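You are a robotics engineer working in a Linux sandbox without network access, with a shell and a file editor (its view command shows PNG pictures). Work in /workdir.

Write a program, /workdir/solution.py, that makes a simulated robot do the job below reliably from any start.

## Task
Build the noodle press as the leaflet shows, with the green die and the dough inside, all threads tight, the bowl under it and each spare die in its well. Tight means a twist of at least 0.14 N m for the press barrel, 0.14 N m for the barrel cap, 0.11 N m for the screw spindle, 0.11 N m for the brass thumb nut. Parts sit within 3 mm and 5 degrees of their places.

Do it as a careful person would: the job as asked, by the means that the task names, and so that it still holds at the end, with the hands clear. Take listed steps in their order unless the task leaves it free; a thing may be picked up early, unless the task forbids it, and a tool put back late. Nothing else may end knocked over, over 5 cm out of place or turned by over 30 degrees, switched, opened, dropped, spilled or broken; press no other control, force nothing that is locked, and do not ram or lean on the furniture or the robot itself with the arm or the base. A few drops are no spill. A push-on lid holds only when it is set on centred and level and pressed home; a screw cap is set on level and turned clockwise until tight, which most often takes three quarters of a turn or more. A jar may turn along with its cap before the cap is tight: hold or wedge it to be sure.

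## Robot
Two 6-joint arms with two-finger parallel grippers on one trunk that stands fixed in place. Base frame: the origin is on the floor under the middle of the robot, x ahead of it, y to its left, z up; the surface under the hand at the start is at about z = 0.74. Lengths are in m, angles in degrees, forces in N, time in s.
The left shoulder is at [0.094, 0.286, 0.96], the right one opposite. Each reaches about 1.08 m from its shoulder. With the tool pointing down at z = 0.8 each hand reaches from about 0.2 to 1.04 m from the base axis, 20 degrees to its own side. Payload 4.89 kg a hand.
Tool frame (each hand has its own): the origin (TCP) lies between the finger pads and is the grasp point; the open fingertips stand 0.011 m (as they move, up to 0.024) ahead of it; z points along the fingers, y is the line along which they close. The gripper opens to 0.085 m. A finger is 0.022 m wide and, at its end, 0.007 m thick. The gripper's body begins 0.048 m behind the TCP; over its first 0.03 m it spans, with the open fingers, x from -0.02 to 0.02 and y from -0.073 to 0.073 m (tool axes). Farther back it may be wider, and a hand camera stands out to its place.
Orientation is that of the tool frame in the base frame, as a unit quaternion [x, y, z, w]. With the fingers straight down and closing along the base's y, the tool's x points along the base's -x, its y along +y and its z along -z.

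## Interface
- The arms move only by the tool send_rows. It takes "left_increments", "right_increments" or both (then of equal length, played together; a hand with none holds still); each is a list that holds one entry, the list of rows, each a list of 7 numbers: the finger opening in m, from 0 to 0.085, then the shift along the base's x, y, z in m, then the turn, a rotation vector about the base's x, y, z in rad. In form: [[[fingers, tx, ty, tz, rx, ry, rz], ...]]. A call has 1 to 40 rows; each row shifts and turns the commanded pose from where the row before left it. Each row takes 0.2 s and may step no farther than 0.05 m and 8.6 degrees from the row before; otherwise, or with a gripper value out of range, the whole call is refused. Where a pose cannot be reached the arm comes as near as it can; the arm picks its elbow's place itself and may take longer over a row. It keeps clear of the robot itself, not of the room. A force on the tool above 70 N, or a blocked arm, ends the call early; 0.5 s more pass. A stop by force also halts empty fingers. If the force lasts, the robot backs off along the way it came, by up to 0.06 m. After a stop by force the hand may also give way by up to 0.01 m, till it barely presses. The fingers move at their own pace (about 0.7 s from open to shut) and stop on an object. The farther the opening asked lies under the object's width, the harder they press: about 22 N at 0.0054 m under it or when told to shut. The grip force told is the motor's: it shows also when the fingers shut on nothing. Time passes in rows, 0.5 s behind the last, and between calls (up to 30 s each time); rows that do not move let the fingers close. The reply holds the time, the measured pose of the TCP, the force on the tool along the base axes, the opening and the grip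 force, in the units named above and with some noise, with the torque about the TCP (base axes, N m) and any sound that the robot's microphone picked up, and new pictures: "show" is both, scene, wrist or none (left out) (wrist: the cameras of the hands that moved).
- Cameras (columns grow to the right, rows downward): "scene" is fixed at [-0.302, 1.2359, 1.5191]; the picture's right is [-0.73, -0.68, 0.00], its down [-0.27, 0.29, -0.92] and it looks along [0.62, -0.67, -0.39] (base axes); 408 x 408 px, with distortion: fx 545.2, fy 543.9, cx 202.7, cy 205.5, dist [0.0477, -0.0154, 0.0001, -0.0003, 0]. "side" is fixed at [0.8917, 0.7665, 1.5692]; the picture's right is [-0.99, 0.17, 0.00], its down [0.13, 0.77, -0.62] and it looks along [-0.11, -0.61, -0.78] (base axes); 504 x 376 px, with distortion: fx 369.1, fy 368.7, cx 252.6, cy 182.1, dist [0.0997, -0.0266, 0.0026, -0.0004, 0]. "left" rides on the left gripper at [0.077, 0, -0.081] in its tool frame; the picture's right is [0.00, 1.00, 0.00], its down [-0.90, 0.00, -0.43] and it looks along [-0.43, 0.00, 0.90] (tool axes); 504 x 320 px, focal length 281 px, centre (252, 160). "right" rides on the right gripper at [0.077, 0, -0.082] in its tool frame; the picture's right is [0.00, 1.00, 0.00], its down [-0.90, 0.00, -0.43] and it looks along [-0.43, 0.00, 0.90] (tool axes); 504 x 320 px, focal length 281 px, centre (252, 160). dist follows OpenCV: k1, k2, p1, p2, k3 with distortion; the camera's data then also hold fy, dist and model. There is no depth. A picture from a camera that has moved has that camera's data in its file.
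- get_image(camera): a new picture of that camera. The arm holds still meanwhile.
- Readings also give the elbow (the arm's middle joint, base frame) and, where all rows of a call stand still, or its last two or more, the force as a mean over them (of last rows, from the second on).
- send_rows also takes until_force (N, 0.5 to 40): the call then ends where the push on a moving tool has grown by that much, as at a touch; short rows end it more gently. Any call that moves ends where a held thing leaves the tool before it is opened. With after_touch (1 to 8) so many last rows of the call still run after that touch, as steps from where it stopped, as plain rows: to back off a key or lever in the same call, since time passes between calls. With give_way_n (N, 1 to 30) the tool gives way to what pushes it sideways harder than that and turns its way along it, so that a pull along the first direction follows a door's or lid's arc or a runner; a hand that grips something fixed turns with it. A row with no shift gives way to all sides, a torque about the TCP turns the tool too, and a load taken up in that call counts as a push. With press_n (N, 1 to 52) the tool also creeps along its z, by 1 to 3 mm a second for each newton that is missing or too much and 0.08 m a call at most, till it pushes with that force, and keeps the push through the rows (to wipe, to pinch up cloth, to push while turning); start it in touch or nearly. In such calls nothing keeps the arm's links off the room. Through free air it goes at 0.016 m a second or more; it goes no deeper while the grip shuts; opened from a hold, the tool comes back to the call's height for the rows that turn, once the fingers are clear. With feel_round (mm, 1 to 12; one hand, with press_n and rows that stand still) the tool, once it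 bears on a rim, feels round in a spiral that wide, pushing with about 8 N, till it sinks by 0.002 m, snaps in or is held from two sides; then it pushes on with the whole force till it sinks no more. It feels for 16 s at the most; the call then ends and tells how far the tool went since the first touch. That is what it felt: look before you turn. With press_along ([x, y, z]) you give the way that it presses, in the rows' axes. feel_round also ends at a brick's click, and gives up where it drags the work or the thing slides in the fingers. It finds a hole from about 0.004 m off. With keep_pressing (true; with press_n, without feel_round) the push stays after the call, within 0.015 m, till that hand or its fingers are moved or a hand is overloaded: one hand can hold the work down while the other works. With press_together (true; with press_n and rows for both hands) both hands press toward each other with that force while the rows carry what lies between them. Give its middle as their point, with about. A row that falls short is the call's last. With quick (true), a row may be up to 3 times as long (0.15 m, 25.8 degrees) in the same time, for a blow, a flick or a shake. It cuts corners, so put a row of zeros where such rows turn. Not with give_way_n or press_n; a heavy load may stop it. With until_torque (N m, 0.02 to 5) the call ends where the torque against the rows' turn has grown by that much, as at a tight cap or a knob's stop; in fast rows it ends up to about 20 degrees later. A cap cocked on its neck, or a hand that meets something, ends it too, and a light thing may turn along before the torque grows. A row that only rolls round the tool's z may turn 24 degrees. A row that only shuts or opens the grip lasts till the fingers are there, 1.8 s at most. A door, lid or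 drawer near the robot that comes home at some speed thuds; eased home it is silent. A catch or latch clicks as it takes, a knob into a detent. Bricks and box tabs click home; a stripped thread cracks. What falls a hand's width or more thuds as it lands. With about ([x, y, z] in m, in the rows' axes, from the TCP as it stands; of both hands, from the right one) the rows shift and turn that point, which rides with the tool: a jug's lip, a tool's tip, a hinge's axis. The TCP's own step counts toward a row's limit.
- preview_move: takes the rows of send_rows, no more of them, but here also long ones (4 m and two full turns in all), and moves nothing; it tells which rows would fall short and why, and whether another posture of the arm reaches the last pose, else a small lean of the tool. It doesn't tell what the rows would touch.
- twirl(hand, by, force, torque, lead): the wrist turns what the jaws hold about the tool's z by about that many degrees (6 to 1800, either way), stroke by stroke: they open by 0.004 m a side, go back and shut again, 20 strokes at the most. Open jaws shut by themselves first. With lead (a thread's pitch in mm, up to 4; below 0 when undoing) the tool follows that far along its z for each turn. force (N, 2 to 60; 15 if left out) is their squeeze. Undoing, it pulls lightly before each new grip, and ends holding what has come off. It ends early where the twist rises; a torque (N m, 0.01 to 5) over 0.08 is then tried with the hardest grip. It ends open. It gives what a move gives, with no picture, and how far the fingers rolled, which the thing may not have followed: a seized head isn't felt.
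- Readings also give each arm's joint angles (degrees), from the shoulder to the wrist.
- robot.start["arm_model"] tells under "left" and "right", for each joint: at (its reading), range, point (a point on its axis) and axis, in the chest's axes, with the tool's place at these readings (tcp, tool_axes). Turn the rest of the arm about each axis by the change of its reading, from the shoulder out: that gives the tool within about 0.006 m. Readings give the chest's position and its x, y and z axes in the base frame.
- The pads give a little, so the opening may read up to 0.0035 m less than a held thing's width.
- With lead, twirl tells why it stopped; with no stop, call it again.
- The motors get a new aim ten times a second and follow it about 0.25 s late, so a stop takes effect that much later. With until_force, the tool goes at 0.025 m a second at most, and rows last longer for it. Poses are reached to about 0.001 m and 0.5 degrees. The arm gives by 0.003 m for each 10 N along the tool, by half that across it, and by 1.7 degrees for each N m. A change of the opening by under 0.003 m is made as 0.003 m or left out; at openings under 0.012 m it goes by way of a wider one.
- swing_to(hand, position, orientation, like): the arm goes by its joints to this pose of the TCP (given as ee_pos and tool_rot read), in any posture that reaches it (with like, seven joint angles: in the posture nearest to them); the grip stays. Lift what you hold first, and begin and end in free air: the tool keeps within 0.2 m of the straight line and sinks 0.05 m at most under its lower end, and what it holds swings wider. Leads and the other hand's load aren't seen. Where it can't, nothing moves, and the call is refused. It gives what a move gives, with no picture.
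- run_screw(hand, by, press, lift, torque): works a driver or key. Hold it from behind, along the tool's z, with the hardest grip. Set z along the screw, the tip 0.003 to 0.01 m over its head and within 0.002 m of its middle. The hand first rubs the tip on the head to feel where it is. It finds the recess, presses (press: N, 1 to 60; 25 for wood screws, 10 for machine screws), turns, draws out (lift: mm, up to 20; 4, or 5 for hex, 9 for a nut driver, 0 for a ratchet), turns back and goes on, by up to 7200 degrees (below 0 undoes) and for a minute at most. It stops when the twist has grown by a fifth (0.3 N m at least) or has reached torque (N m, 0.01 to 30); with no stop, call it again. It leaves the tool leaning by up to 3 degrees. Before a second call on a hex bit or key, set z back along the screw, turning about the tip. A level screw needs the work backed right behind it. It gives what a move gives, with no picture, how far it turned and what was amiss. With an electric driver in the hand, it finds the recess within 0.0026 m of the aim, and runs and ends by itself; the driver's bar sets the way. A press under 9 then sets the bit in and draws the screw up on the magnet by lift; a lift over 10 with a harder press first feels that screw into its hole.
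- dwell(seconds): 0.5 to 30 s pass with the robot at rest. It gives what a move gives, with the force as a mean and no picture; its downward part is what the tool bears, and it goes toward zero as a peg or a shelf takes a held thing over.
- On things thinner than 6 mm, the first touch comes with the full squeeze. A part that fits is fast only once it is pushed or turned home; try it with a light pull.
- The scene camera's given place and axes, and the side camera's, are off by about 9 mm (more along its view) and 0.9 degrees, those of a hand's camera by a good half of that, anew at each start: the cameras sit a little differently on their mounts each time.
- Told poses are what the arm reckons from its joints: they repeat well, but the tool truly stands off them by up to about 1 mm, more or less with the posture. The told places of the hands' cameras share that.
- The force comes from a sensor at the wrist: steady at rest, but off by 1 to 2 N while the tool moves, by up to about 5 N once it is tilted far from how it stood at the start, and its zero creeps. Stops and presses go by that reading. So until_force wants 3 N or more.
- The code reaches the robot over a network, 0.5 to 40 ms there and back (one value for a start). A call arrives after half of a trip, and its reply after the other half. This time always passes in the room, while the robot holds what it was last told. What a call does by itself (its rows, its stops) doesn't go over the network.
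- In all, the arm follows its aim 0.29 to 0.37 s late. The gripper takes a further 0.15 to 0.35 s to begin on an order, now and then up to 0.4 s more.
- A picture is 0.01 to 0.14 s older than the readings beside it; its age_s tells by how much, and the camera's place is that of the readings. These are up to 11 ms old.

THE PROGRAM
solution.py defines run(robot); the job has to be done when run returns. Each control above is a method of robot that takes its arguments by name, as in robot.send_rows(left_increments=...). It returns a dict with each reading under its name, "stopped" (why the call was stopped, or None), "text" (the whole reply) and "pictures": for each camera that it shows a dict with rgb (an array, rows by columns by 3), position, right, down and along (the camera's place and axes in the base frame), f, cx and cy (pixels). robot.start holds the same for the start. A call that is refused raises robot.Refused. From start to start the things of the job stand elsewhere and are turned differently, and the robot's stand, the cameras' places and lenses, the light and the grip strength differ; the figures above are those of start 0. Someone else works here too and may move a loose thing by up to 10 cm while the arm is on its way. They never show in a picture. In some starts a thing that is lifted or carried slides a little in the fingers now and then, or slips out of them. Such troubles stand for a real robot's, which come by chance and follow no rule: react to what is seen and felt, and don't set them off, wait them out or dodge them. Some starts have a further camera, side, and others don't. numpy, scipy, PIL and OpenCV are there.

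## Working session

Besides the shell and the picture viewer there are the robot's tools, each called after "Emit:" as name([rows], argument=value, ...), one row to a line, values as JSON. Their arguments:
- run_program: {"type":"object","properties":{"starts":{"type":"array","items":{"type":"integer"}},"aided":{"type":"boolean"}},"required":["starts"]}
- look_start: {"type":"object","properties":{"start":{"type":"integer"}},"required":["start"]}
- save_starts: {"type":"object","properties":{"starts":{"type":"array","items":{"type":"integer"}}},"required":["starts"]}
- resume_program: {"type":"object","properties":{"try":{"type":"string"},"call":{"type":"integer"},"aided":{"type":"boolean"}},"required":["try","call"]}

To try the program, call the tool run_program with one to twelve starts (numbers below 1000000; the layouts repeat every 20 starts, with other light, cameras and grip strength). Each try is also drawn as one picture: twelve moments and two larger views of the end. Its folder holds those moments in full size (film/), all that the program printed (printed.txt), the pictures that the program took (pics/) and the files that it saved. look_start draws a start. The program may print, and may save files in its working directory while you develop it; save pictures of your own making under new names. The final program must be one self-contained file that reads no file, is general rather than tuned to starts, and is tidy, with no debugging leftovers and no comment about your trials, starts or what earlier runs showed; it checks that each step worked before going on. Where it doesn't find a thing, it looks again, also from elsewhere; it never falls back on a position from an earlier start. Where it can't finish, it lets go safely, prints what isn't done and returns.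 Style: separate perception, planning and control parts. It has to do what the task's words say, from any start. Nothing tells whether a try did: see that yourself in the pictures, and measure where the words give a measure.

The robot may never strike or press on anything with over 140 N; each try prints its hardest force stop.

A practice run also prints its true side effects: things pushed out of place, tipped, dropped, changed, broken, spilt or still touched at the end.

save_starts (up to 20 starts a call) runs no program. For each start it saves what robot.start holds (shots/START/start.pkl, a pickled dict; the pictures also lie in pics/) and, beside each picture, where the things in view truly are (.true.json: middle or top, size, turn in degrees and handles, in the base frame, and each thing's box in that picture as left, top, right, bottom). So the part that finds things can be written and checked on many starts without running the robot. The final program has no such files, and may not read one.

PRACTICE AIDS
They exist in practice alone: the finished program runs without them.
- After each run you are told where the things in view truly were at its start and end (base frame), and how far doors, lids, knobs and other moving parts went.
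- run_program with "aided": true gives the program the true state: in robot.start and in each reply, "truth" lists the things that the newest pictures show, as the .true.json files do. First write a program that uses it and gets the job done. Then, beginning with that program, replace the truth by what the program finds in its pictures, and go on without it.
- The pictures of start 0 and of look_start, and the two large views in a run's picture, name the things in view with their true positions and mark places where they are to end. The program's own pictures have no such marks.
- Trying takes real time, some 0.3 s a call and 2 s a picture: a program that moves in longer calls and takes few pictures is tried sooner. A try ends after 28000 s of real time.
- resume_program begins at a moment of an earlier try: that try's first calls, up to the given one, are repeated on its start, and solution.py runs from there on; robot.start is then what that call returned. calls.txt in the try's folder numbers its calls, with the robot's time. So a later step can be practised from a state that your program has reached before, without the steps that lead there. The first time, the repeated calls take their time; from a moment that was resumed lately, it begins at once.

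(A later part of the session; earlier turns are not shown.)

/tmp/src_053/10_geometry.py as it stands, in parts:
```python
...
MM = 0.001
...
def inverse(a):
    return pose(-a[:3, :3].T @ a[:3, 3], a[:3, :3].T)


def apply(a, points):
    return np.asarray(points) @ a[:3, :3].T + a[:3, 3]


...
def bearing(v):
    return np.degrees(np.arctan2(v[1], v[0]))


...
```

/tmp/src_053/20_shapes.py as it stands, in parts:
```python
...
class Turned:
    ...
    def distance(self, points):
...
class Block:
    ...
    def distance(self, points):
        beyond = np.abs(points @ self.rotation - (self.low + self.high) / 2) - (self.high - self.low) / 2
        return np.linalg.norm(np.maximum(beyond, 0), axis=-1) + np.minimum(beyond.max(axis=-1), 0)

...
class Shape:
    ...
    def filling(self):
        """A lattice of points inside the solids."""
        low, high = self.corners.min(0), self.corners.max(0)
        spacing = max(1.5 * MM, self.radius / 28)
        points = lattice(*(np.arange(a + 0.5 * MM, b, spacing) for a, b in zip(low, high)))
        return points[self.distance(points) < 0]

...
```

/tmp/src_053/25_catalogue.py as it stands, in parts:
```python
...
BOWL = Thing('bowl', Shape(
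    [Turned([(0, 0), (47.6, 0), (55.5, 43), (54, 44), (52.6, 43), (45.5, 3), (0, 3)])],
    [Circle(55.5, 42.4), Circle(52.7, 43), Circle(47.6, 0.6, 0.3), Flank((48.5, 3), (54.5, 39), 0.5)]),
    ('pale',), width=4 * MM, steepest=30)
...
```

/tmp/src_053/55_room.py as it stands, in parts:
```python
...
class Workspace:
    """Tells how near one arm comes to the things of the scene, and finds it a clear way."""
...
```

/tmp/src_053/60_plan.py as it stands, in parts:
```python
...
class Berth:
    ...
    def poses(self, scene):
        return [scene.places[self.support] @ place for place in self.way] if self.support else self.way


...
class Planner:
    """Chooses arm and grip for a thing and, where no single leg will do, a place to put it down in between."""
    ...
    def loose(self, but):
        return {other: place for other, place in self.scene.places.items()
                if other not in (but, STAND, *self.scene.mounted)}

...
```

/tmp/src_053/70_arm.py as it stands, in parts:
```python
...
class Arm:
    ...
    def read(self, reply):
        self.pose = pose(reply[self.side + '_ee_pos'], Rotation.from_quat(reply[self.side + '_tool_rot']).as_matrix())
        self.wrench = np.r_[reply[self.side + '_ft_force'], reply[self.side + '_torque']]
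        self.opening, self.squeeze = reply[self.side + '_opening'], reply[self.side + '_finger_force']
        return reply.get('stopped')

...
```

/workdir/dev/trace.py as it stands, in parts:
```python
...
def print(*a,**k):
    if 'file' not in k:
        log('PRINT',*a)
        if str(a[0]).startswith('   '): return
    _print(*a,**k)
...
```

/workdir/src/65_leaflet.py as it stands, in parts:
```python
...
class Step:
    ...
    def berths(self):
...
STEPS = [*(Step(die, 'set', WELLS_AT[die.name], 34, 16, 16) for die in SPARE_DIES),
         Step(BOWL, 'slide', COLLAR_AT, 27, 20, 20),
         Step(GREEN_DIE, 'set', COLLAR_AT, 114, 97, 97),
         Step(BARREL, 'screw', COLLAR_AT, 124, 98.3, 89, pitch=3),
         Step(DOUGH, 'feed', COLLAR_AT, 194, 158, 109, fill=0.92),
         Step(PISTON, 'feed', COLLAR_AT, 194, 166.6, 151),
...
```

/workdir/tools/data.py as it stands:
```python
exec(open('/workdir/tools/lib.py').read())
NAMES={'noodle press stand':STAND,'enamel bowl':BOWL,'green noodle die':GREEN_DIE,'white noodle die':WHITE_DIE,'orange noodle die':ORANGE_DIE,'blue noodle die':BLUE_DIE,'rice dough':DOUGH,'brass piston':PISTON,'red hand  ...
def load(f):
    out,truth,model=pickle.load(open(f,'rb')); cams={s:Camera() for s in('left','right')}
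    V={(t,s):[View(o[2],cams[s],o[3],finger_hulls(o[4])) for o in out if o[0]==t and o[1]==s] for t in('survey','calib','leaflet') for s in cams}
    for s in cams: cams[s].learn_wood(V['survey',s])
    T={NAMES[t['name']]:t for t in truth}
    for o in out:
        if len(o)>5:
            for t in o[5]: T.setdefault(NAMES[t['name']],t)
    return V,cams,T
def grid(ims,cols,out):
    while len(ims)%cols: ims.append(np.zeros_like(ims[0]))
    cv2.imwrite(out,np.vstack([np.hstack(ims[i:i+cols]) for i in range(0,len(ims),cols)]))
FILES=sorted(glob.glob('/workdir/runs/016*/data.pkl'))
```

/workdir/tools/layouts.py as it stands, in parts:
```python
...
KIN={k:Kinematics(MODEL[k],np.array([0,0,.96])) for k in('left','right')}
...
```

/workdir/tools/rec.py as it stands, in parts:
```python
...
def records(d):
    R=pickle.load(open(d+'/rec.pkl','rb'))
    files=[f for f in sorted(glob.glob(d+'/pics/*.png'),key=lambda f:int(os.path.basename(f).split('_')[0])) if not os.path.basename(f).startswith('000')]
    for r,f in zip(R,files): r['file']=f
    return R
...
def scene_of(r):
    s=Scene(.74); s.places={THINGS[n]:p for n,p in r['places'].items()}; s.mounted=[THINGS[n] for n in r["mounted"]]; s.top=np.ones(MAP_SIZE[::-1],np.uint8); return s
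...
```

```bash
cd /workdir; cat > /tmp/t4.py <<'EOF'
exec(open('/workdir/tools/layouts.py').read())
exec(open('/workdir/tools/rec.py').read().split('\n',1)[1])
R=records('/workdir/runs/056_start258'); r=R[-1]; s=scene_of(r); s.top=next(x['top'] for x in R if x['top'] is not None)
P=Planner(s,[Workspace(k,KIN[k],s) for k in KIN])
print({t.name:(np.round(p[:2,3],3),round(bearing(p[:3,0]))) for t,p in s.places.items()})
step=STEPS[3]
b=step.berths[0]
for k,place in enumerate(b.poses(s)):
    pts=apply(place,BOWL.shape.filling[::5])
    print(k,np.round(place[:3,3],3),{o.name:round(o.shape.distance(apply(inverse(p),pts)).min()/MM,1) for o,p in P.loose(BOWL).items() if o.shape.distance(apply(inverse(p),pts)).min()<0.03})
EOF
python3 /tmp/t4.py; grep -n "LEAFLET" src/*.py; grep -n "BOWL\b" src/25_catalogue.py; sed -n 1,141p src/25_catalogue.py
```

```text
{'stand': (array([ 0.789, -0.02 ]), 89), 'leaflet': (array([ 0.934, -0.294]), -81), 'wheel': (array([ 0.542, -0.531]), -4), 'saucer': (array([0.77, 0.2 ]), 0), 'barrel': (array([ 0.646, -0.2  ]), 0), 'cap': (array([0.542, 0.015]), 0), 'green die': (array([ 0.722, -0.326]), 0), 'orange die': (array([0.791, 0.078]), 89), 'blue die': (array([0.731, 0.079]), 89), 'white die': (array([0.851, 0.077]), 89), 'dough': (array([0.617, 0.146]), 0), 'spindle': (array([ 0.529, -0.284]), -101), 'piston': (array([0.95 , 0.146]), 0), 'thumb nut': (array([ 0.611, -0.068]), 0), 'spindle holder': (array([ 0.635, -0.339]), 0), 'bowl': (array([0.445, 0.168]), 0)}
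0 [ 0.882 -0.056  0.797] {'leaflet': np.float64(10.7)}
1 [ 0.882 -0.056  0.767] {'leaflet': np.float64(-0.6)}
2 [ 0.814 -0.055  0.767] {}
3 [ 0.814 -0.055  0.76 ] {}
src/25_catalogue.py:57:LEAFLET = Thing('leaflet', Shape(
src/35_fit.py:23:        if thing not in (STAND, LEAFLET):
src/40_search.py:205:    masks = [unexplained(view, LEAFLET, scene) for view in views]
src/40_search.py:223:    return Find(float(best) - 0.4, locate(views, LEAFLET, guess, scene, Leeway(0.03, 4.0)).place)
src/55_room.py:119:                if thing is not LEAFLET and not (load and thing is load.thing)
src/75_lookout.py:66:        self.spot(views, LEAFLET)
src/75_lookout.py:69:        if LEAFLET in scene.places:
src/75_lookout.py:70:            scene.put(LEAFLET, locate(views, LEAFLET, scene.places[LEAFLET], scene, Leeway(0.012, 2.0)).place)
src/75_lookout.py:96:        if thing is LEAFLET:
70:BOWL = Thing('bowl', Shape(
113:LOOSE_THINGS = (BOWL, WHEEL, SAUCER, BARREL, CAP, GREEN_DIE, *SPARE_DIES, DOUGH, SPINDLE, PISTON, NUT, HOLDER)
# ----------------------------------------------------------------------------
# The catalogue: the things on the table, each in a frame with its foot at z = 0
# ----------------------------------------------------------------------------
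@dataclass(eq=False)
class Thing:
    name: str
    shape: Shape
    colours: tuple
    period: float = 0.0     # the turn about z that brings it onto itself; 0 for a round thing
    width: float = 0.0      # between the fingers
    tips: float = 0.0       # height of the fingertips' ends when it is held from above
    waists: tuple = ()      # the width and the height, in millimetres, of each band that the fingers can take
    lying: tuple = ()       # tilt of its axis and height of its origin when it lies on its side
    flips: bool = False     # whether it can also rest upside down, and differs then
    steepest: float = 180   # the greatest tilt in which it is looked for
    soft: bool = False      # whether a firm grip would spoil it
    mark: Shape = None      # the part that shows its colours, where that is not the whole

    def __post_init__(self):
        self.mark = self.mark or self.shape

    @property
    def height(self):
        return self.shape.corners[:, 2].max()

    @property
    def postures(self):
        return ('upright',) + ('lying',) * bool(self.lying) + ('flipped',) * self.flips

    def middle(self, place):
        return apply(place, self.shape.middle)


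def die(name, colour):
    shape = Shape([Turned([(0, 0), (21, 0), (21, 11), (20, 12), (0, 12)])],
                  [Circle(20.6, 11.4), Circle(20.7, 0.6, 0.4), Flank((21, 1), (21, 11))])
    return Thing(name, shape, (colour,), width=42 * MM, tips=6 * MM, waists=((42, 9),), lying=(90, 21 * MM),
                 steepest=90)


def spoke_edges(angle):
    return [Line(turn('z', angle) @ [15, side, 9.5], turn('z', angle) @ [35, side, 9.5], 0.6) for side in (-3.6, 3.6)]


COLLAR_AT = (-35, 0)
HOLDER_FLOOR = 5 * MM
WELLS_AT = {'orange die': (98, 0), 'blue die': (98, 60), 'white die': (98, -60)}

STAND = Thing('stand', Shape(
    [Block((-135, -95, 0), (135, 95, 20)), Block((-115, -30, 80), (45, 30, 86)),
     Block((-115, -30, 20), (-109, 30, 80)), Block((39, -30, 20), (45, 30, 80)),
     Turned([(18, 86), (24.3, 86), (24.3, 100), (21.5, 100), (21.5, 97), (18, 97)], COLLAR_AT),
     Block((-77.5, 36, 20), (-70.5, 43, 34)), Block((0.5, 36, 20), (7.5, 43, 34))],
    [*rectangle((-135, -95), (135, 95), 20, corner=12), *rectangle((-115, -30), (45, 30), 86),
     Circle(24.3, 100, at=COLLAR_AT), Circle(18, 97, 0.5, COLLAR_AT),
     *(Circle(22, 20, 0.7, at) for at in WELLS_AT.values())]), ('brown', 'red', 'orange'), period=360)
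LEAFLET = Thing('leaflet', Shape(
    [Block((-210, 0, 0), (210, 3, 304), turn('x', -29.2)), Block((-210, 0, 0), (210, 193, 3)),
     Block((-210, 187, -32), (210, 190, 236), turn('x', 9.6))],
    [Line((-205, 0, 1), (0, 0, 1)), Line((0, 0, 1), (205, 0, 1)), Line((-205, 148, 265), (205, 148, 265), 0.3),
     *(Line((x, 2, 4), (x, 100, 179)) for x in (-210, 210))]), ('pale',), period=360)
HOLDER = Thing('spindle holder', Shape(
    [Block((-35, -35, 0), (35, 35, 30))],
    [*rectangle((-35, -35), (35, 35), 30, 0.5, corner=6), Circle(6.8, 30, 2.0)]), ('dark',), period=90,
    mark=Shape([Turned([(0, 28), (6.5, 28), (6.5, 30), (0, 30)])]))
SAUCER = Thing('saucer', Shape([Turned([(0, 0), (37.5, 0), (37.5, 6), (0, 6)])], [Circle(37.5, 4)]), ('mint',))

GREEN_DIE, ORANGE_DIE = die('green die', 'green'), die('orange die', 'orange')
BLUE_DIE, WHITE_DIE = die('blue die', 'blue'), die('white die', 'pale')
BOWL = Thing('bowl', Shape(
    [Turned([(0, 0), (47.6, 0), (55.5, 43), (54, 44), (52.6, 43), (45.5, 3), (0, 3)])],
    [Circle(55.5, 42.4), Circle(52.7, 43), Circle(47.6, 0.6, 0.3), Flank((48.5, 3), (54.5, 39), 0.5)]),
    ('pale',), width=4 * MM, steepest=30)
BARREL = Thing('barrel', Shape(
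    [Turned([(26, 0), (29.8, 0), (29.8, 24), (21.8, 24), (21.8, 92), (18.7, 92), (18.7, 20), (26, 20)])],
    [Circle(29.2, 0), Circle(29.3, 24), Circle(26.2, 0, 0.5), Circle(18.6, 91.6), Circle(21.7, 91.7),
     Flank((29.8, 1), (29.8, 23)), Flank((21.8, 26), (21.8, 90), 1.5)]),
    ('pale',), width=44 * MM, tips=62 * MM, waists=((44, 50),), lying=(96.8, 32.4 * MM), flips=True)
DOUGH = Thing('dough', Shape(
    [Turned([(0, 0), (14, 0), (17.2, 4), (17.2, 38), (14, 42), (0, 42)])],
    [Brow(16.2, 40.3, 1.5), Circle(16.2, 1.7, 0.4), Flank((17.2, 5), (17.2, 37))]),
    ('pale',), width=34.5 * MM, tips=27 * MM, waists=((34.5, 24),), lying=(90, 17.2 * MM), steepest=90, soft=True)
PISTON = Thing('piston', Shape(
    [Turned([(0, 0), (18.4, 0), (18.4, 12), (7, 12), (7, 28), (0, 28)])],
    [Circle(18.3, 11.7), Circle(6.6, 27.7), Circle(18.3, 0.4, 0.4), Flank((18.3, 1), (18.3, 11)),
     Flank((7, 13), (7, 27))]),
    ('brass',), width=14 * MM, tips=17 * MM, waists=((14, 23), (36.8, 7)), lying=(90, 18.4 * MM))
CAP = Thing('cap', Shape(
    [Turned([(24, 0), (28.8, 0), (28.8, 18), (12.1, 18), (12.1, 28), (7.8, 28), (6, 26), (6, 14), (24, 14)])],
    [Circle(28.4, 17.9), Circle(12.1, 27.9), Circle(6, 26.5), Circle(28.5, 0.3, 0.3), Circle(24, 0, 0.5),
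     Flank((28.7, 1), (28.7, 17)), Flank((12.1, 19), (12.1, 27), 0.5)]),
    ('pale',), width=57.5 * MM, tips=4 * MM, waists=((57.5, 12),), lying=(90, 28.8 * MM), flips=True)
SPINDLE = Thing('spindle', Shape(
    [Turned([(0, 0), (5.4, 0), (5.4, 54), (13.8, 54), (13.8, 66.5), (6.5, 66.5), (6.5, 78), (3.8, 78), (3.8, 92),
             (0, 92)])],
    [Circle(13.2, 54.2), Circle(13.2, 66.4), Circle(4.5, 0.3), Circle(2.5, 91.6, 0.5), Flank((5.2, 3), (5.2, 52)),
     Flank((13.6, 55), (13.6, 65.5), 2.0), Flank((3.8, 80), (3.8, 90))]),
    ('pale',), width=27.5 * MM, tips=53 * MM, waists=((27.5, 60),), lying=(82, 5.5 * MM))
WHEEL = Thing('wheel', Shape(
    [Turned([(36.5, 0), (45, 0), (45, 9), (43, 12), (38.5, 12), (36.5, 9)]),
     Turned([(0, 0), (13.2, 0), (13.2, 12), (0, 12)]),
     Block((-37, -3.5, 2), (37, 3.5, 9.5)), Block((-3.5, -37, 2), (3.5, 37, 9.5))],
    [Circle(45, 8.5, 0.6), Circle(13.2, 11.8), *rectangle((-5.8, -5.8), (5.8, 5.8), 11.8, 2.0),
     *(edge for angle in range(0, 360, 90) for edge in spoke_edges(angle))]),
    ('red',), period=90, width=32.5 * MM, tips=2 * MM, steepest=30)
NUT = Thing('thumb nut', Shape(
    [Turned([(0, 0), (8.2, 0), (8.2, 6), (12.9, 6), (12.9, 17), (12, 18), (0, 18)])],
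    [Circle(12.3, 17.5), Circle(12.7, 6, 0.6), Circle(8.2, 0, 0.3), Flank((12.8, 7), (12.8, 17))]),
    ('brass',), width=25.5 * MM, tips=7 * MM, waists=((25.5, 13), (25.5, 7.5)), lying=(90, 12.9 * MM), flips=True)

SPARE_DIES = (ORANGE_DIE, BLUE_DIE, WHITE_DIE)
LIE_AT_FIRST = (BARREL, SPINDLE)
LOOSE_THINGS = (BOWL, WHEEL, SAUCER, BARREL, CAP, GREEN_DIE, *SPARE_DIES, DOUGH, SPINDLE, PISTON, NUT, HOLDER)

FULLY_OPEN = 0.085
CAMERA_AT = np.array([0.077, 0.0, -0.081])
CAMERA_ALONG = unit([-0.43, 0.0, 0.90])


def fingertip_reach(opening):
    """How far the fingertips stand ahead of the TCP: the fingers swing on links as they close."""
    return float(np.sqrt(0.057 ** 2 - (opening / 2 - 0.0053) ** 2) - 0.0325)


def finger_pieces(opening):
    """A finger's pad, its back and its links: half their width along x and their outline in y and z, in millimetres."""
    half, tip = opening / 2 / MM, fingertip_reach(opening) / MM
    knuckle = (62 + half * 0.2, -64 - half * 0.5)
    return [(11, [(half, tip), (half + 7, tip), (half + 7, tip - 38), (half, tip - 38)]),
            (8, [(half + 7, tip - 2), (half + 13, tip - 9), (half + 14, tip - 38), (half + 7, tip - 38)]),
            (19, [(half + 2, tip - 39), (half + 28, tip - 42), (half + 28, tip - 54), (half + 2, tip - 52)]),
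            (19, [(half + 2, tip - 45), (half + 14, tip - 45), (20, -84), (6, -84)]),
            (14, [(half + 18, tip - 50), (half + 30, tip - 45), knuckle, (knuckle[0] - 12, knuckle[1] - 8)])]


def finger_hulls(opening):
    """Convex pieces of both fingers in the tool frame, as corner points."""
    return [np.array([(x, side * y, z) for x in (-depth, depth) for y, z in outline]) * MM
            for side in (-1, 1) for depth, outline in finger_pieces(opening)]
```

```bash
cd /workdir; cat tools/planrand.py; cat tools/layouts.py
```

```text
# usage: planrand.py seed count mode(moved|odd) : random displacements / postures, planning only
import sys; A=sys.argv[1:]; sys.argv=['x']
exec(open('/workdir/tools/plan.py').read())
rng=np.random.default_rng(int(A[0]))
def clear(scene,th,P,gap):
    pts=apply(P,th.shape.filling[::3])
    return all(o.shape.distance(apply(inverse(p),pts)).min()>gap for o,p in scene.places.items() if o is not th)
for n in range(int(A[1])):
    i=int(rng.integers(20)); scene,T=layout(i); scene.top=np.zeros(MAP_SIZE[::-1],np.uint8)
    x0=scene.places[SAUCER][0,3] if SAUCER in scene.places else .82
    paint(scene.top,(np.array([[x0-.42,-.62],[x0-.42,.62],[1.1,.62],[1.1,-.62]])-MAP_CORNER)/MAP_CELL)
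    P=Planner(scene,[Workspace(s,KIN[s],scene) for s in KIN]); k=int(rng.integers(len(STEPS))); step=STEPS[k]; th=step.thing
    if any(s.thing not in scene.places for s in STEPS): continue
    b=P.nearer_stand()
    if b: scene.put(STAND,b.way[-1])
    for s in STEPS[:k]: scene.places[s.thing]=s.place(scene); scene.mounted.append(s.thing)
    old=scene.places[th]
    for _ in range(200):
        if A[2]=='moved':
            new=shifted(turned_about(old,th.middle(old),turn('z',rng.uniform(-30,30))),rng.uniform(.04,.1)*heading(rng.uniform(0,360))); post='same'; gap=.008
        else:
            post=rng.choice(th.postures[(th is SPINDLE):]); f=rng.uniform(0,.7); c=(1-f)*th.middle(old)+f*step.place(scene)[:3,3]+rng.normal(0,.02,3)
            new=shifted(resting_pose(th,post,rng.uniform(0,360)),[*c[:2],.74]); gap=.002
        if clear(scene,th,new,gap): break
    scene.places[th]=new; t0=time.time(); r=chain(P,scene,th,step.berths)
    reach=min(np.linalg.norm((th.middle(new)-a.base)[:2]) for a in KIN.values())
    print(i,th.name,post,np.round(th.middle(new)[:2],3),f'reach {reach:.2f}',r,f'{time.time()-t0:.0f}s',flush=True)
exec(open('/workdir/tools/data.py').read())
def layout(i):
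    T={}
    for f in glob.glob(f'/workdir/shots/{i}/pics/*.true.json'):
        d=json.load(open(f)); d=d if isinstance(d,list) else d.get('things',d)
        for t in d: T.setdefault(NAMES[t['name']],t)
    scene=Scene(.74)
    for th,t in T.items():
        c=np.array(t['centre'])
        if th is LEAFLET: P=pose([*c[:2],.74],turn('z',t['yaw']))@pose([0,-.0965,0])
        elif th in(BARREL,SPINDLE):
            R=turn('z',t['yaw'])@turn('y',t['tilt']); P=pose(c-R[:,2]*th.height/2,R)
        else: P=pose([*c[:2],.74],turn('z',t['yaw']))
        scene.places[th]=P
    return scene,T
MODEL=pickle.load(open('/workdir/shots/10/start.pkl','rb'))['arm_model']
KIN={k:Kinematics(MODEL[k],np.array([0,0,.96])) for k in('left','right')}
if __name__=='__main__' and len(sys.argv)>1 and sys.argv[1]=='show':
    for i in range(20):
        sc,T=layout(i); c=sc.on_stand(COLLAR_AT,0)[:3,3]; f=sc.on_stand((-35,-108),0)[:3,3]
        print(i,len(T),'stand',sc.places[STAND][:2,3],round(T[STAND]['yaw']),'collar',[round(float(np.linalg.norm((c-k.base)[:2])),3) for k in KIN.values()],'front',[round(float(np.linalg.norm((f-k.base)[:2])),3) for k in KIN.values()],'missing',[t.name for t in NAMES.values() if t not in T])
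    print({k:v for k,v in T[BARREL].items()})
```

```bash
cd /workdir; for s in 257 263 264; do echo == $s; grep -n "Trouble" runs/056_start$s/log.txt runs/056_start$s/printed.txt | head; done; sed -n 1,40p tools/brief.py
```

```text
== 257
runs/056_start257/log.txt:638:[333] PRINT Trouble: the spindle is not where it seems to be
runs/056_start257/log.txt:751:[383] PRINT Trouble: the spindle is not where it seems to be
runs/056_start257/printed.txt:1:Trouble: the spindle is not where it seems to be
runs/056_start257/printed.txt:2:Trouble: the spindle is not where it seems to be
== 263
runs/056_start263/log.txt:193:[99] PRINT Trouble: the fingers missed the white die
runs/056_start263/log.txt:669:[366] PRINT Trouble: the thumb nut did not come tight
runs/056_start263/printed.txt:1:Trouble: the fingers missed the white die
runs/056_start263/printed.txt:2:Trouble: the thumb nut did not come tight
== 264
runs/056_start264/log.txt:395:[208] PRINT Trouble: the dough left the fingers
runs/056_start264/log.txt:959:[531] PRINT Trouble: the spindle could not be lined up
runs/056_start264/log.txt:1174:[654] PRINT Trouble: the fingers missed the thumb nut
runs/056_start264/printed.txt:1:Trouble: the dough left the fingers
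runs/056_start264/printed.txt:2:Trouble: the spindle could not be lined up
runs/056_start264/printed.txt:3:Trouble: the fingers missed the thumb nut
import sys,re
# usage: brief.py log [from_call] [to_call]
f=sys.argv[1]; a=int(sys.argv[2]) if len(sys.argv)>2 else 0; b=int(sys.argv[3]) if len(sys.argv)>3 else 9999
cur=''
for l in open(f):
    m=re.match(r'\[(\d+)\]',l)
    n=int(m.group(1)) if m else a
    if '>> do ' in l: cur=l.split('>> do ')[1].split(' t=')[0]
    if not a<=n<=b: continue
    l=l.rstrip().replace('send_rows ','').replace('the force on the tool changed by as much as was asked','TOUCH').replace('until_force','uf').replace('(right hand)','').replace('(left hand)','')
    l=re.sub(r'; the commanded pose.*','',l); l=re.sub(r'\s+',' ',l)
    if 'locate' in l and cur not in l and 'stand' not in l and 'holder' not in l: continue
    if ' pic ' in l or ' miss ' in l: continue
    print(l[:190])
```

```bash
cd /workdir; python3 tools/brief.py runs/056_start257/log.txt 296 420 | cut -c1-170
```

```text
[296] right {} 8 [ 700.2 -290. 146.6] F [ 0.3 -0.4 -0.1] open 39.6 0.0
[298] right {} 21 [ 757.6 -323.4 146.6] F [0. 0. 0.1] open 39.6 0.1
[300] right {} 36 [ 757.2 -257.1 146.2] F [0.3 0. 0.6] open 39.6 0.1
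[301] examine spindle score 0.51 [ 693.4 -280.9 745.5] err[-0. -1.2 -0.1] tilt 82/82
[302] right {} 27 [ 797.5 -302.5 69.6] F [1.4 1.7 0.5] open 39.6 0.1
[303] locate spindle holder sup 0.76 seen 0.84 moved [ 1.3 -0.2 0. ] 0.1° err[ 0.1 -0.9 0.5] tilt 0/0
[303] locate spindle sup 0.46 seen 1.00 moved [ 0.9 -0.2 -0. ] 0.6° err[ 0.9 -1.4 -0.1] tilt 82/82
[303] >> find spindle t=776
[304] right {} 11 [ 772.5 -290.8 253.9] F [ 0.5 0.9 -0.4] open 39.6 0.1
[305] search spindle score 0.52 [ 694.1 -281.6 745.5] err[ 0.9 -0.9 -0.1] tilt 82/82
[305] search spindle score 0.00
[306] right {} 8 [ 700.5 -289.2 147. ] F [ 0.2 -0.2 0.3] open 39.6 0.0
[308] right {} 22 [ 758.2 -323.3 146.1] F [-0.1 -0.3 -0.1] open 39.6 0.1
[310] right {} 36 [ 757.6 -257.1 146.5] F [-0.1 0.1 0.4] open 39.6 0.0
[311] examine spindle score 0.51 [ 693.4 -281. 745.5] err[ 0. -1.2 -0.1] tilt 82/82
[312] right {} 27 [ 798. -302.4 70.3] F [1.1 1.5 0.6] open 39.6 0.0
[313] locate spindle holder sup 0.75 seen 0.84 moved [ 0.9 -0.2 0. ] 0.1° err[-0.3 -0.9 0.5] tilt 0/0
[313] locate spindle sup 0.44 seen 1.00 moved [ 0.3 -0.3 -0. ] 1.3° err[ 0.4 -1.5 -0.1] tilt 82/82
[313] >> find spindle t=823
[314] right {} 11 [ 772. -290.4 253. ] F [0.6 1.1 0.2] open 39.6 0.0
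[315] search spindle score 0.54 [ 693.8 -281.9 745.5] err[ 0.4 -1.9 -0.1] tilt 82/82
[315] search spindle score 0.00
[316] right {} 8 [ 700.4 -290.6 147.3] F [-0.1 -0.4 0.5] open 39.6 0.0
[318] right {} 22 [ 757. -324. 146.3] F [ 0.2 -0.2 0. ] open 39.6 0.1
[320] right {} 36 [ 758.2 -258.2 146.5] F [0.1 0.5 0.5] open 39.6 0.1
[321] examine spindle score 0.51 [ 693.4 -281. 745.5] err[ 0. -1.1 -0.1] tilt 82/82
[322] right {} 27 [ 797.5 -301.9 69.9] F [1. 0.9 0.5] open 39.6 0.0
[323] locate spindle holder sup 0.74 seen 0.84 moved [ 0.8 -0. 0. ] 0.1° err[-0.4 -0.7 0.5] tilt 0/0
[323] locate spindle sup 0.44 seen 1.00 moved [ 0.4 -0.2 -0. ] 1.5° err[ 0.5 -1.3 -0.1] tilt 82/82
[323] >> find spindle t=890
[324] right {} 11 [ 772.2 -290.7 254.1] F [0.2 1.7 0.4] open 39.6 0.1
[325] search spindle score 0.47 [ 694.1 -281. 745.5] err[ 0.8 -0.8 -0.1] tilt 82/82
[325] search spindle score 0.00
[326] right {} 8 [ 701.1 -289.3 146.3] F [ 0.6 -0.4 0.4] open 39.6 0.1
[328] right {} 21 [ 757.2 -323.1 146.8] F [0.4 0.1 0.2] open 39.6 0.1
[330] right {} 37 [ 758. -256.7 146.4] F [-0.3 0.3 0.3] open 39.6 0.0
[331] examine spindle score 0.51 [ 693.4 -281.3 745.5] err[ 0. -1.3 -0.1] tilt 82/82
[332] right {} 27 [ 796.8 -302.1 69.4] F [1. 1.2 0.4] open 39.6 0.0
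[333] locate spindle holder sup 0.75 seen 0.85 moved [ 0.9 -0. 0. ] 0.1° err[-0.3 -0.7 0.5] tilt 0/0
[333] locate spindle sup 0.45 seen 1.00 moved [ 0.6 -0.2 -0. ] 0.7° err[ 0.6 -1.5 -0.1] tilt 82/82
[333] PRINT Trouble: the spindle is not where it seems to be
[333] >> recover t=933
[333] >> do spindle t=933
[333] >> find spindle t=933
[334] right {} 11 [ 773.1 -290.9 254.1] F [1. 1.3 0.3] open 39.6 0.0
[335] search spindle score 0.52 [ 693.9 -281.2 745.5] err[ 0.5 -1.4 -0.1] tilt 82/82
[335] search spindle score 0.00
[336] right {} 8 [ 701. -289.8 146.7] F [-0.1 -0.3 1.2] open 39.6 0.1
[338] right {} 22 [ 757. -323.3 146.3] F [0.2 0.1 0.3] open 39.6 0.1
[340] right {} 36 [ 757.2 -257.8 146. ] F [-0.5 0.2 0.6] open 39.6 0.0
[341] examine spindle score 0.51 [ 693.4 -281.1 745.5] err[ 0. -1.3 -0.1] tilt 82/82
[342] right {} 27 [ 797.7 -302.9 70.1] F [0.7 1.2 1. ] open 39.6 0.1
[343] locate spindle holder sup 0.75 seen 0.85 moved [ 0.8 -0.1 0. ] 0.1° err[-0.4 -0.7 0.5] tilt 0/0
[343] locate spindle sup 0.44 seen 1.00 moved [ 0.4 -0.4 -0. ] 1.6° err[ 0.5 -1.6 -0.1] tilt 82/82
[343] >> find spindle t=984
[344] right {} 11 [ 772.4 -290.6 253.7] F [0.6 1.1 0.7] open 39.6 0.1
[345] search spindle score 0.53 [ 693.8 -281.4 745.5] err[ 0.3 -2. -0.1] tilt 82/82
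[345] search spindle score 0.00
[346] right {} 8 [ 700.3 -290.1 147.2] F [ 0.3 -0.5 0.5] open 39.6 0.0
[348] right {} 22 [ 757.1 -324.1 146.4] F [-0.1 0.2 0.7] open 39.6 0.0
[350] right {} 36 [ 757.4 -258. 146.4] F [-0.1 0.3 1.1] open 39.6 0.1
[351] examine spindle score 0.52 [ 693.4 -281.2 745.5] err[ 0. -1.4 -0.1] tilt 82/82
[352] right {} 27 [ 797.5 -302.5 69.5] F [1. 1.6 0.2] open 39.6 0.0
[353] locate spindle holder sup 0.73 seen 0.84 moved [0.8 0.1 0. ] 0.2° err[-0.4 -0.6 0.5] tilt 0/0
[353] locate spindle sup 0.47 seen 1.00 moved [ 0.5 -0.1 -0. ] 0.7° err[ 0.5 -1.5 -0.1] tilt 82/82
[353] >> find spindle t=1036
[354] right {} 11 [ 772.3 -290.8 253.8] F [0.3 1. 0.9] open 39.6 0.0
[355] search spindle score 0.53 [ 693.9 -281.4 745.5] err[ 0.6 -1.3 -0.1] tilt 82/82
[355] search spindle score 0.00
[356] right {} 8 [ 700.9 -290.5 146.4] F [ 0.3 -0.3 -0.4] open 39.6 0.1
[358] right {} 21 [ 757.1 -323.2 146.6] F [0.5 0. 0.4] open 39.6 0.0
[360] right {} 37 [ 758.6 -257.4 147.2] F [-0.4 -0.1 0.6] open 39.6 0.2
[361] examine spindle score 0.53 [ 693.4 -281.1 745.5] err[ 0. -1.2 -0.1] tilt 82/82
[362] right {} 27 [ 796.6 -302.5 69.1] F [1.4 1.3 0.5] open 39.6 0.1
[363] locate spindle holder sup 0.73 seen 0.84 moved [ 0.8 -0.1 0. ] 0.1° err[-0.4 -0.8 0.5] tilt 0/0
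[363] locate spindle sup 0.45 seen 1.00 moved [ 0.4 -0.4 -0. ] 1.7° err[ 0.4 -1.6 -0.1] tilt 82/82
[363] >> find spindle t=1095
[364] right {} 11 [ 772.2 -290.7 253.9] F [1. 1.5 0.6] open 39.6 0.0
[365] search spindle score 0.52 [ 694.1 -281.6 745.5] err[ 0.7 -1.5 -0.1] tilt 82/82
[365] search spindle score 0.00
[366] right {} 8 [ 700.8 -290.4 147.1] F [0. 0.1 0.5] open 39.6 0.0
[368] right {} 21 [ 758.1 -323.2 146.3] F [0.3 0.2 0.5] open 39.6 0.1
[370] right {} 36 [ 757.5 -258.2 146.5] F [-0.6 0.4 0.5] open 39.6 0.1
[371] examine spindle score 0.51 [ 693.6 -281.5 745.5] err[ 0.3 -1.4 -0.1] tilt 82/82
[372] right {} 27 [ 797.8 -301.4 69.3] F [0.6 1.6 1.1] open 39.6 0.1
[373] locate spindle holder sup 0.75 seen 0.84 moved [1. 0.1 0. ] 0.0° err[-0.2 -0.6 0.5] tilt 0/0
[373] locate spindle sup 0.45 seen 1.00 moved [ 0.3 -0.1 -0. ] 1.9° err[ 0.6 -1.5 -0.1] tilt 82/82
[373] >> find spindle t=1142
[374] right {} 11 [ 772.7 -290.8 254. ] F [0.4 1.6 0.1] open 39.6 0.1
[375] search spindle score 0.52 [ 693.7 -281.3 745.5] err[ 0.4 -1. -0.1] tilt 82/82
[375] search spindle score 0.00
[376] right {} 8 [ 700.4 -290.1 146.4] F [0.1 0.1 0.4] open 39.6 0.1
[378] right {} 21 [ 757.1 -322.5 146.4] F [0. 0. 0.3] open 39.6 0.1
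[380] right {} 36 [ 757.8 -258. 147.2] F [-0.3 0.2 0.9] open 39.6 0.1
[381] examine spindle score 0.53 [ 693.5 -280.7 745.5] err[ 0. -1.1 -0.1] tilt 82/82
[382] right {} 27 [ 797.5 -302.7 69.7] F [1.1 1.9 1.1] open 39.6 0.1
[383] locate spindle holder sup 0.74 seen 0.84 moved [1. 0. 0.] 0.1° err[-0.2 -0.6 0.5] tilt 0/0
[383] locate spindle sup 0.46 seen 1.00 moved [ 0.6 -0.3 -0. ] 1.6° err[ 0.6 -1.4 -0.1] tilt 82/82
[383] PRINT Trouble: the spindle is not where it seems to be
[383] >> recover t=1182
[383] >> do spindle t=1182
[383] >> find stand t=1182
[384] right {} 22 [815.6 -16.6 254.4] F [ 1.7 0.1 -0.5] open 39.6 0.1
[385] search stand score 0.66 [803.6 13.9 740.3] err[ 0.6 -1.1 0.3] tilt 0/0
[385] >> find spindle t=1186
[386] right {} 16 [ 772.7 -291.3 253.5] F [0.4 1. 0.5] open 39.6 0.1
[387] search spindle score 0.48 [ 694.1 -281.1 745.5] err[ 0.6 -2.1 -0.1] tilt 82/82
[387] search spindle score 0.00
[388] right {} 8 [ 700.5 -290. 146.2] F [ 0.2 -0.2 0.5] open 39.6 0.0
[390] right {} 22 [ 757.2 -324.5 146.5] F [0. 0.2 0. ] open 39.6 0.1
[392] right {} 36 [ 757.5 -257.8 146.6] F [-0.2 0.9 0.2] open 39.6 0.1
[393] examine spindle score 0.50 [ 693.4 -281.3 745.5] err[ 0.1 -1.1 -0.1] tilt 82/82
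[394] right {} 27 [ 798. -302.4 69.6] F [0.6 0.9 0.5] open 39.6 0.0
[395] locate spindle holder sup 0.75 seen 0.84 moved [0.7 0.3 0. ] 0.1° err[-0.5 -0.4 0.5] tilt 0/0
[395] locate spindle sup 0.46 seen 1.00 moved [ 0.2 -0.2 -0. ] 2.0° err[ 0.3 -1.4 -0.1] tilt 82/82
[395] >> find spindle t=1223
[396] right {} 11 [ 773. -290.4 253.8] F [0.2 0.9 0.4] open 39.6 0.1
[397] search spindle score 0.53 [ 694.4 -281.3 745.5] err[ 0.8 -2.3 -0.1] tilt 82/82
[397] search spindle score 0.00
[398] right {} 8 [ 700.3 -290.6 146.7] F [-0.1 -0.4 0.5] open 39.6 0.1
[400] right {} 22 [ 757.4 -324.8 146.4] F [0.2 0.2 0.3] open 39.6 0.0
[402] right {} 36 [ 758.2 -258.6 146.5] F [0. 0.1 0.2] open 39.6 0.1
[403] examine spindle score 0.49 [ 693.6 -281.2 745.5] err[ 0.3 -1.2 -0.1] tilt 82/82
[404] right {} 27 [ 798.2 -301.7 69.5] F [1. 1.4 0.7] open 39.6 0.0
[405] locate spindle holder sup 0.76 seen 0.85 moved [ 1. -0. 0.] 0.1° err[-0.2 -0.7 0.5] tilt 0/0
[405] locate spindle sup 0.46 seen 1.00 moved [ 0.5 -0.2 -0. ] 1.2° err[ 0.7 -1.4 -0.1] tilt 82/82
[405] >> find spindle t=1260
[406] right {} 11 [ 771.9 -290.8 254.1] F [1. 1.6 0.7] open 39.6 0.1
[407] search spindle score 0.49 [ 693.6 -281.3 745.5] err[ 0.3 -1.3 -0.1] tilt 82/82
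[407] search spindle score 0.00
[408] right {} 8 [ 701. -289.6 146.7] F [ 0.3 -0.1 0.8] open 39.6 0.2
[410] right {} 21 [ 756.7 -323.2 146.5] F [0.3 0.4 0.3] open 39.6 0.1
[412] right {} 36 [ 757.7 -257.3 146.5] F [0. 0.3 0.3] open 39.6 0.0
[413] examine spindle score 0.51 [ 693.4 -280.8 745.5] err[-0. -1.1 -0.1] tilt 82/82
[414] right {} 27 [ 796.9 -303. 70. ] F [1.1 1.1 0.6] open 39.6 0.0
[415] locate spindle holder sup 0.75 seen 0.84 moved [0.9 0. 0. ] 0.2° err[-0.3 -0.7 0.5] tilt 0/0
[415] locate spindle sup 0.50 seen 1.00 moved [ 0.5 -0.3 -0. ] 0.6° err[ 0.5 -1.4 -0.1] tilt 82/82
[415] >> take spindle t=1296
[416] right {} 5 [ 781.9 -300.2 50.6] F [1. 1. 0.5] open 39.6 0.0
[417] right {'uf': 5.0} 10 [ 764.3 -296. 27.4] F [1. 1.2 0.6] open 39.6 0.1
[418] right {} 5 [ 764.3 -296. 27.4] F [1.2 1.5 0.7] open 26.8 23.5
[420] right {'uf': 7.0} 7 [ 764.5 -296.2 46.9] F [ 0.7 0.9 -1.3] open 26.8 24.2
[420] >> put_down t=1301
[420] >> hover_over t=1301
```

```bash
cd /workdir; python3 tools/brief.py runs/056_start263/log.txt 345 400 | cut -c1-200
```

```text
[345] right {'uf': 5.0} 10 [ 706.4 -288.6 30.5] F [ 0.1 -0.5 -0.1] open 36.4 0.0
[346] right {} 5 [ 706.4 -288.5 30.6] F [ 0.1 -0.8 0. ] open 25.6 21.8
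[348] right {'uf': 7.0} 7 [ 706.8 -288.4 50.4] F [ 0.4 0.1 -0.9] open 25.6 22.1
[348] >> hover_over t=886
[349] right {} 28 [669.4 -57. 323.2] F [ 0.4 -0.5 -1. ] open 25.6 21.5
[350] right {'uf': 8.0} 2 [668.9 -57. 308.8] F [ 0.1 -0.4 -0.4] open 25.6 21.6
[351] right {} 2 [668.8 -57. 308.7] F [ 0.1 -0.2 -0.5] open 25.6 21.3
[352] locate stand sup 0.69 seen 0.25 moved [-0.1 0.2 0. ] 0.0° err[-0.8 -1.2 0.2] tilt 0/0
[352] imprint 1 L0 0.37
[353] right {} 2 [668.8 -57.1 308.5] F [ 0.3 -0.2 -0.5] open 25.6 21.7
[354] right {'uf': 3.0} 12 [669.2 -56.8 298.3] F [ 0.8 -0.8 0.5] open 25.2 21.3 stopped in row 12 : TOUCH
[355] right {'press_n': 4} 4 [669.2 -56.8 298.2] F [ 0.2 -1. 3.9] T -0.03 open 25.2 21.9
[356] right {'press_n': 4} 7 [668.9 -56.9 298.1] F [ 0.4 -0.1 2.5] T 0.01 open 25.2 21.9
[357] right {'uf': 9.0} 6 [669. -56.9 298.2] F [ 0.3 -0.1 -8.6] open 25.2 21.4
[358] right {} 1 [669. -56.9 298.1] F [-0.5 -0.6 2.9] open 25.2 21.8
[359] right {'press_n': 3} 4 [668.9 -56.9 298.1] F [-0.1 -0.6 3.8] T -0.04 open 25.2 21.5
[360] twirl right {'hand': 'right', 'by': 1800, 'force': 20, 'lead': 1.3, 'torque': 0.26} 0 [668.7 -56.4 294.8] F [ 0.8 0.1 -0.1] open 38.8 0.0 fingers rolled: 1090.0 strokes: 7
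[361] twirl right {'hand': 'right', 'by': 1340, 'force': 20, 'lead': 1.3, 'torque': 0.26} 0 [669.4 -56.1 291.4] F [ 0.9 -0.4 0. ] open 38.8 0.0 fingers rolled: 900.0 strokes: 6
[362] twirl right {'hand': 'right', 'by': 440, 'force': 20, 'lead': 1.3, 'torque': 0.26} 0 [669.3 -56.1 291.2] F [ 0.5 -0.3 -0.3] open 39.2 0.0 fingers rolled: 440.0 strokes: 4
[363] twirl right {'hand': 'right', 'by': 360, 'force': 20, 'lead': 1.3, 'torque': 0.26} 0 [669.3 -56. 290.4] F [ 0.1 -0.5 0. ] open 39.2 0.0 fingers rolled: 360.0 strokes: 4
[364] twirl right {'hand': 'right', 'by': 360, 'force': 20, 'lead': 1.3, 'torque': 0.26} 0 [668.8 -56. 290.2] F [ 0. -0.3 -0.2] open 40.0 0.1 fingers rolled: 360.0 strokes: 4
[365] right {} 7 [668.9 -55. 350. ] F [ 0.6 -0.2 -0.4] open 40.0 0.0
[365] >> sees_home thumb nut t=1192
[366] locate stand sup 0.72 seen 0.39 moved [-0.5 -0.2 0. ] 0.2° err[-1.3 -1.4 0.2] tilt 0/0
[366] locate thumb nut sup 0.79 seen 1.00 moved [ 0.8 0.6 -0.4] 0.0° err[ 0. -0.7 -0.2] tilt 0/0
[366] PRINT Trouble: the thumb nut did not come tight
[366] >> recover t=1193
[366] >> do thumb nut t=1193
[367] right {} 9 [669. -57.2 351. ] F [ 0.7 -0.1 -0.5] open 37.2 0.1
[368] locate thumb nut sup 0.80 seen 1.00 moved [ 0.7 0.2 -0. ] 0.0° err[-0.1 -1.1 0.2] tilt 0/0
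[369] right {} 5 [668.7 -57. 321.4] F [ 0.3 -0.6 0.1] open 36.8 0.2
[370] right {'uf': 5.0} 10 [668.6 -57. 291.1] F [ 0.2 -0.6 0.2] open 36.8 0.0
[371] right {} 5 [668.5 -56.6 291.3] F [-0.2 1.3 0.3] open 25.6 22.2
[373] right {'uf': 7.0} 7 [668.4 -56.6 291.4] F [ 0.5 0.6 -0.1] open 25.6 21.9 stopped in row 3 : TOUCH
[374] right {} 1 [668.6 -56.7 291.4] F [-1.5 2.1 0. ] open 25.6 21.7
[375] right {'press_n': 3} 4 [668.4 -56.7 291.3] F [0.3 2. 3.6] T 0.04 open 25.6 22.0
[376] twirl right {'hand': 'right', 'by': 1800, 'force': 20, 'lead': 1.3, 'torque': 0.26} 0 [669. -56.5 289.9] F [ 0.3 -0.9 -0.1] open 39.2 0.0 fingers rolled: 870.0 strokes: 6
[377] twirl right {'hand': 'right', 'by': 1590, 'force': 20, 'lead': 1.3, 'torque': 0.26} 0 [669.1 -56.3 289.5] F [ 0.5 -0.8 -0.1] open 39.6 0.1 fingers rolled: 565.0 strokes: 6
[378] twirl right {'hand': 'right', 'by': 1025, 'force': 20, 'lead': 1.3, 'torque': 0.26} 0 [669.4 -56.1 289. ] F [ 0.1 -0.6 -0.6] open 38.8 0.1 the twist at the wrist rose to the torque ask
[379] right {} 8 [669.3 -55.8 349.2] F [ 0.8 -0.7 -0.7] open 38.8 0.0
[379] >> sees_home thumb nut t=1372
[380] locate stand sup 0.66 seen 0.32 moved [-0.1 -0.4 0. ] 0.1° err[-1.4 -1.8 0.2] tilt 0/0
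[380] locate thumb nut sup 0.73 seen 1.00 moved [0.1 0.8 0. ] 0.0° err[-0.7 -0.9 0.2] tilt 0/0
[380] >> do orange die t=1373
[380] >> sees_home orange die t=1373
[381] locate stand sup 0.66 seen 0.34 moved [-0. 0.1 0. ] 0.1° err[-1.5 -1.7 0.2] tilt 0/0
[381] locate orange die sup 0.95 seen 0.43 moved [ 0.4 -0.3 0. ] 0.0° err[ 0.1 -2. 0.3] tilt 0/0
[381] >> do blue die t=1374
[381] >> sees_home blue die t=1374
[382] locate stand sup 0.64 seen 0.32 moved [ 0.1 -0. 0. ] 0.1° err[-1.4 -1.7 0.2] tilt 0/0
[382] locate blue die sup 0.91 seen 0.83 moved [-0.3 -0.5 -0. ] 0.0° err[-0.2 -1.2 0.3] tilt 0/0
[382] >> do white die t=1375
[382] >> sees_home white die t=1375
[383] locate stand sup 0.67 seen 0.36 moved [-0. -0. 0.] 0.1° err[-1.4 -1.7 0.2] tilt 0/0
[383] locate white die sup 0.00 seen 0.00 moved [0. 0. 0.] 0.0° err[-1.1 -0.7 0.3] tilt 0/0
[384] right {} 16 [ 610. -189.1 112.8] F [0. 0.1 0.3] open 38.8 0.0
[385] locate stand sup 0.68 seen 0.13 moved [0.8 0.7 0. ] 0.3° err[-0.6 -1. 0.2] tilt 0/0
[385] locate white die sup 0.80 seen 0.85 moved [-0. 0.3 0. ] 0.0° err[-1.2 -0.4 0.3] tilt 0/0
[385] >> do bowl t=1380
[385] >> sees_home bowl t=1380
[386] locate stand sup 0.67 seen 0.16 moved [0.5 0.3 0. ] 0.1° err[-0.9 -1.4 0.2] tilt 0/0
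[386] locate bowl sup 0.94 seen 0.23 moved [0.4 1.3 0. ] 0.0° err[-0.8 -0.1 0.2] tilt 0/0
[387] right {} 19 [ 349.7 -549.7 300.1] F [ 0.8 0.2 -0.2] open 38.8 0.1
[387] PRINT The noodle press is built.
```

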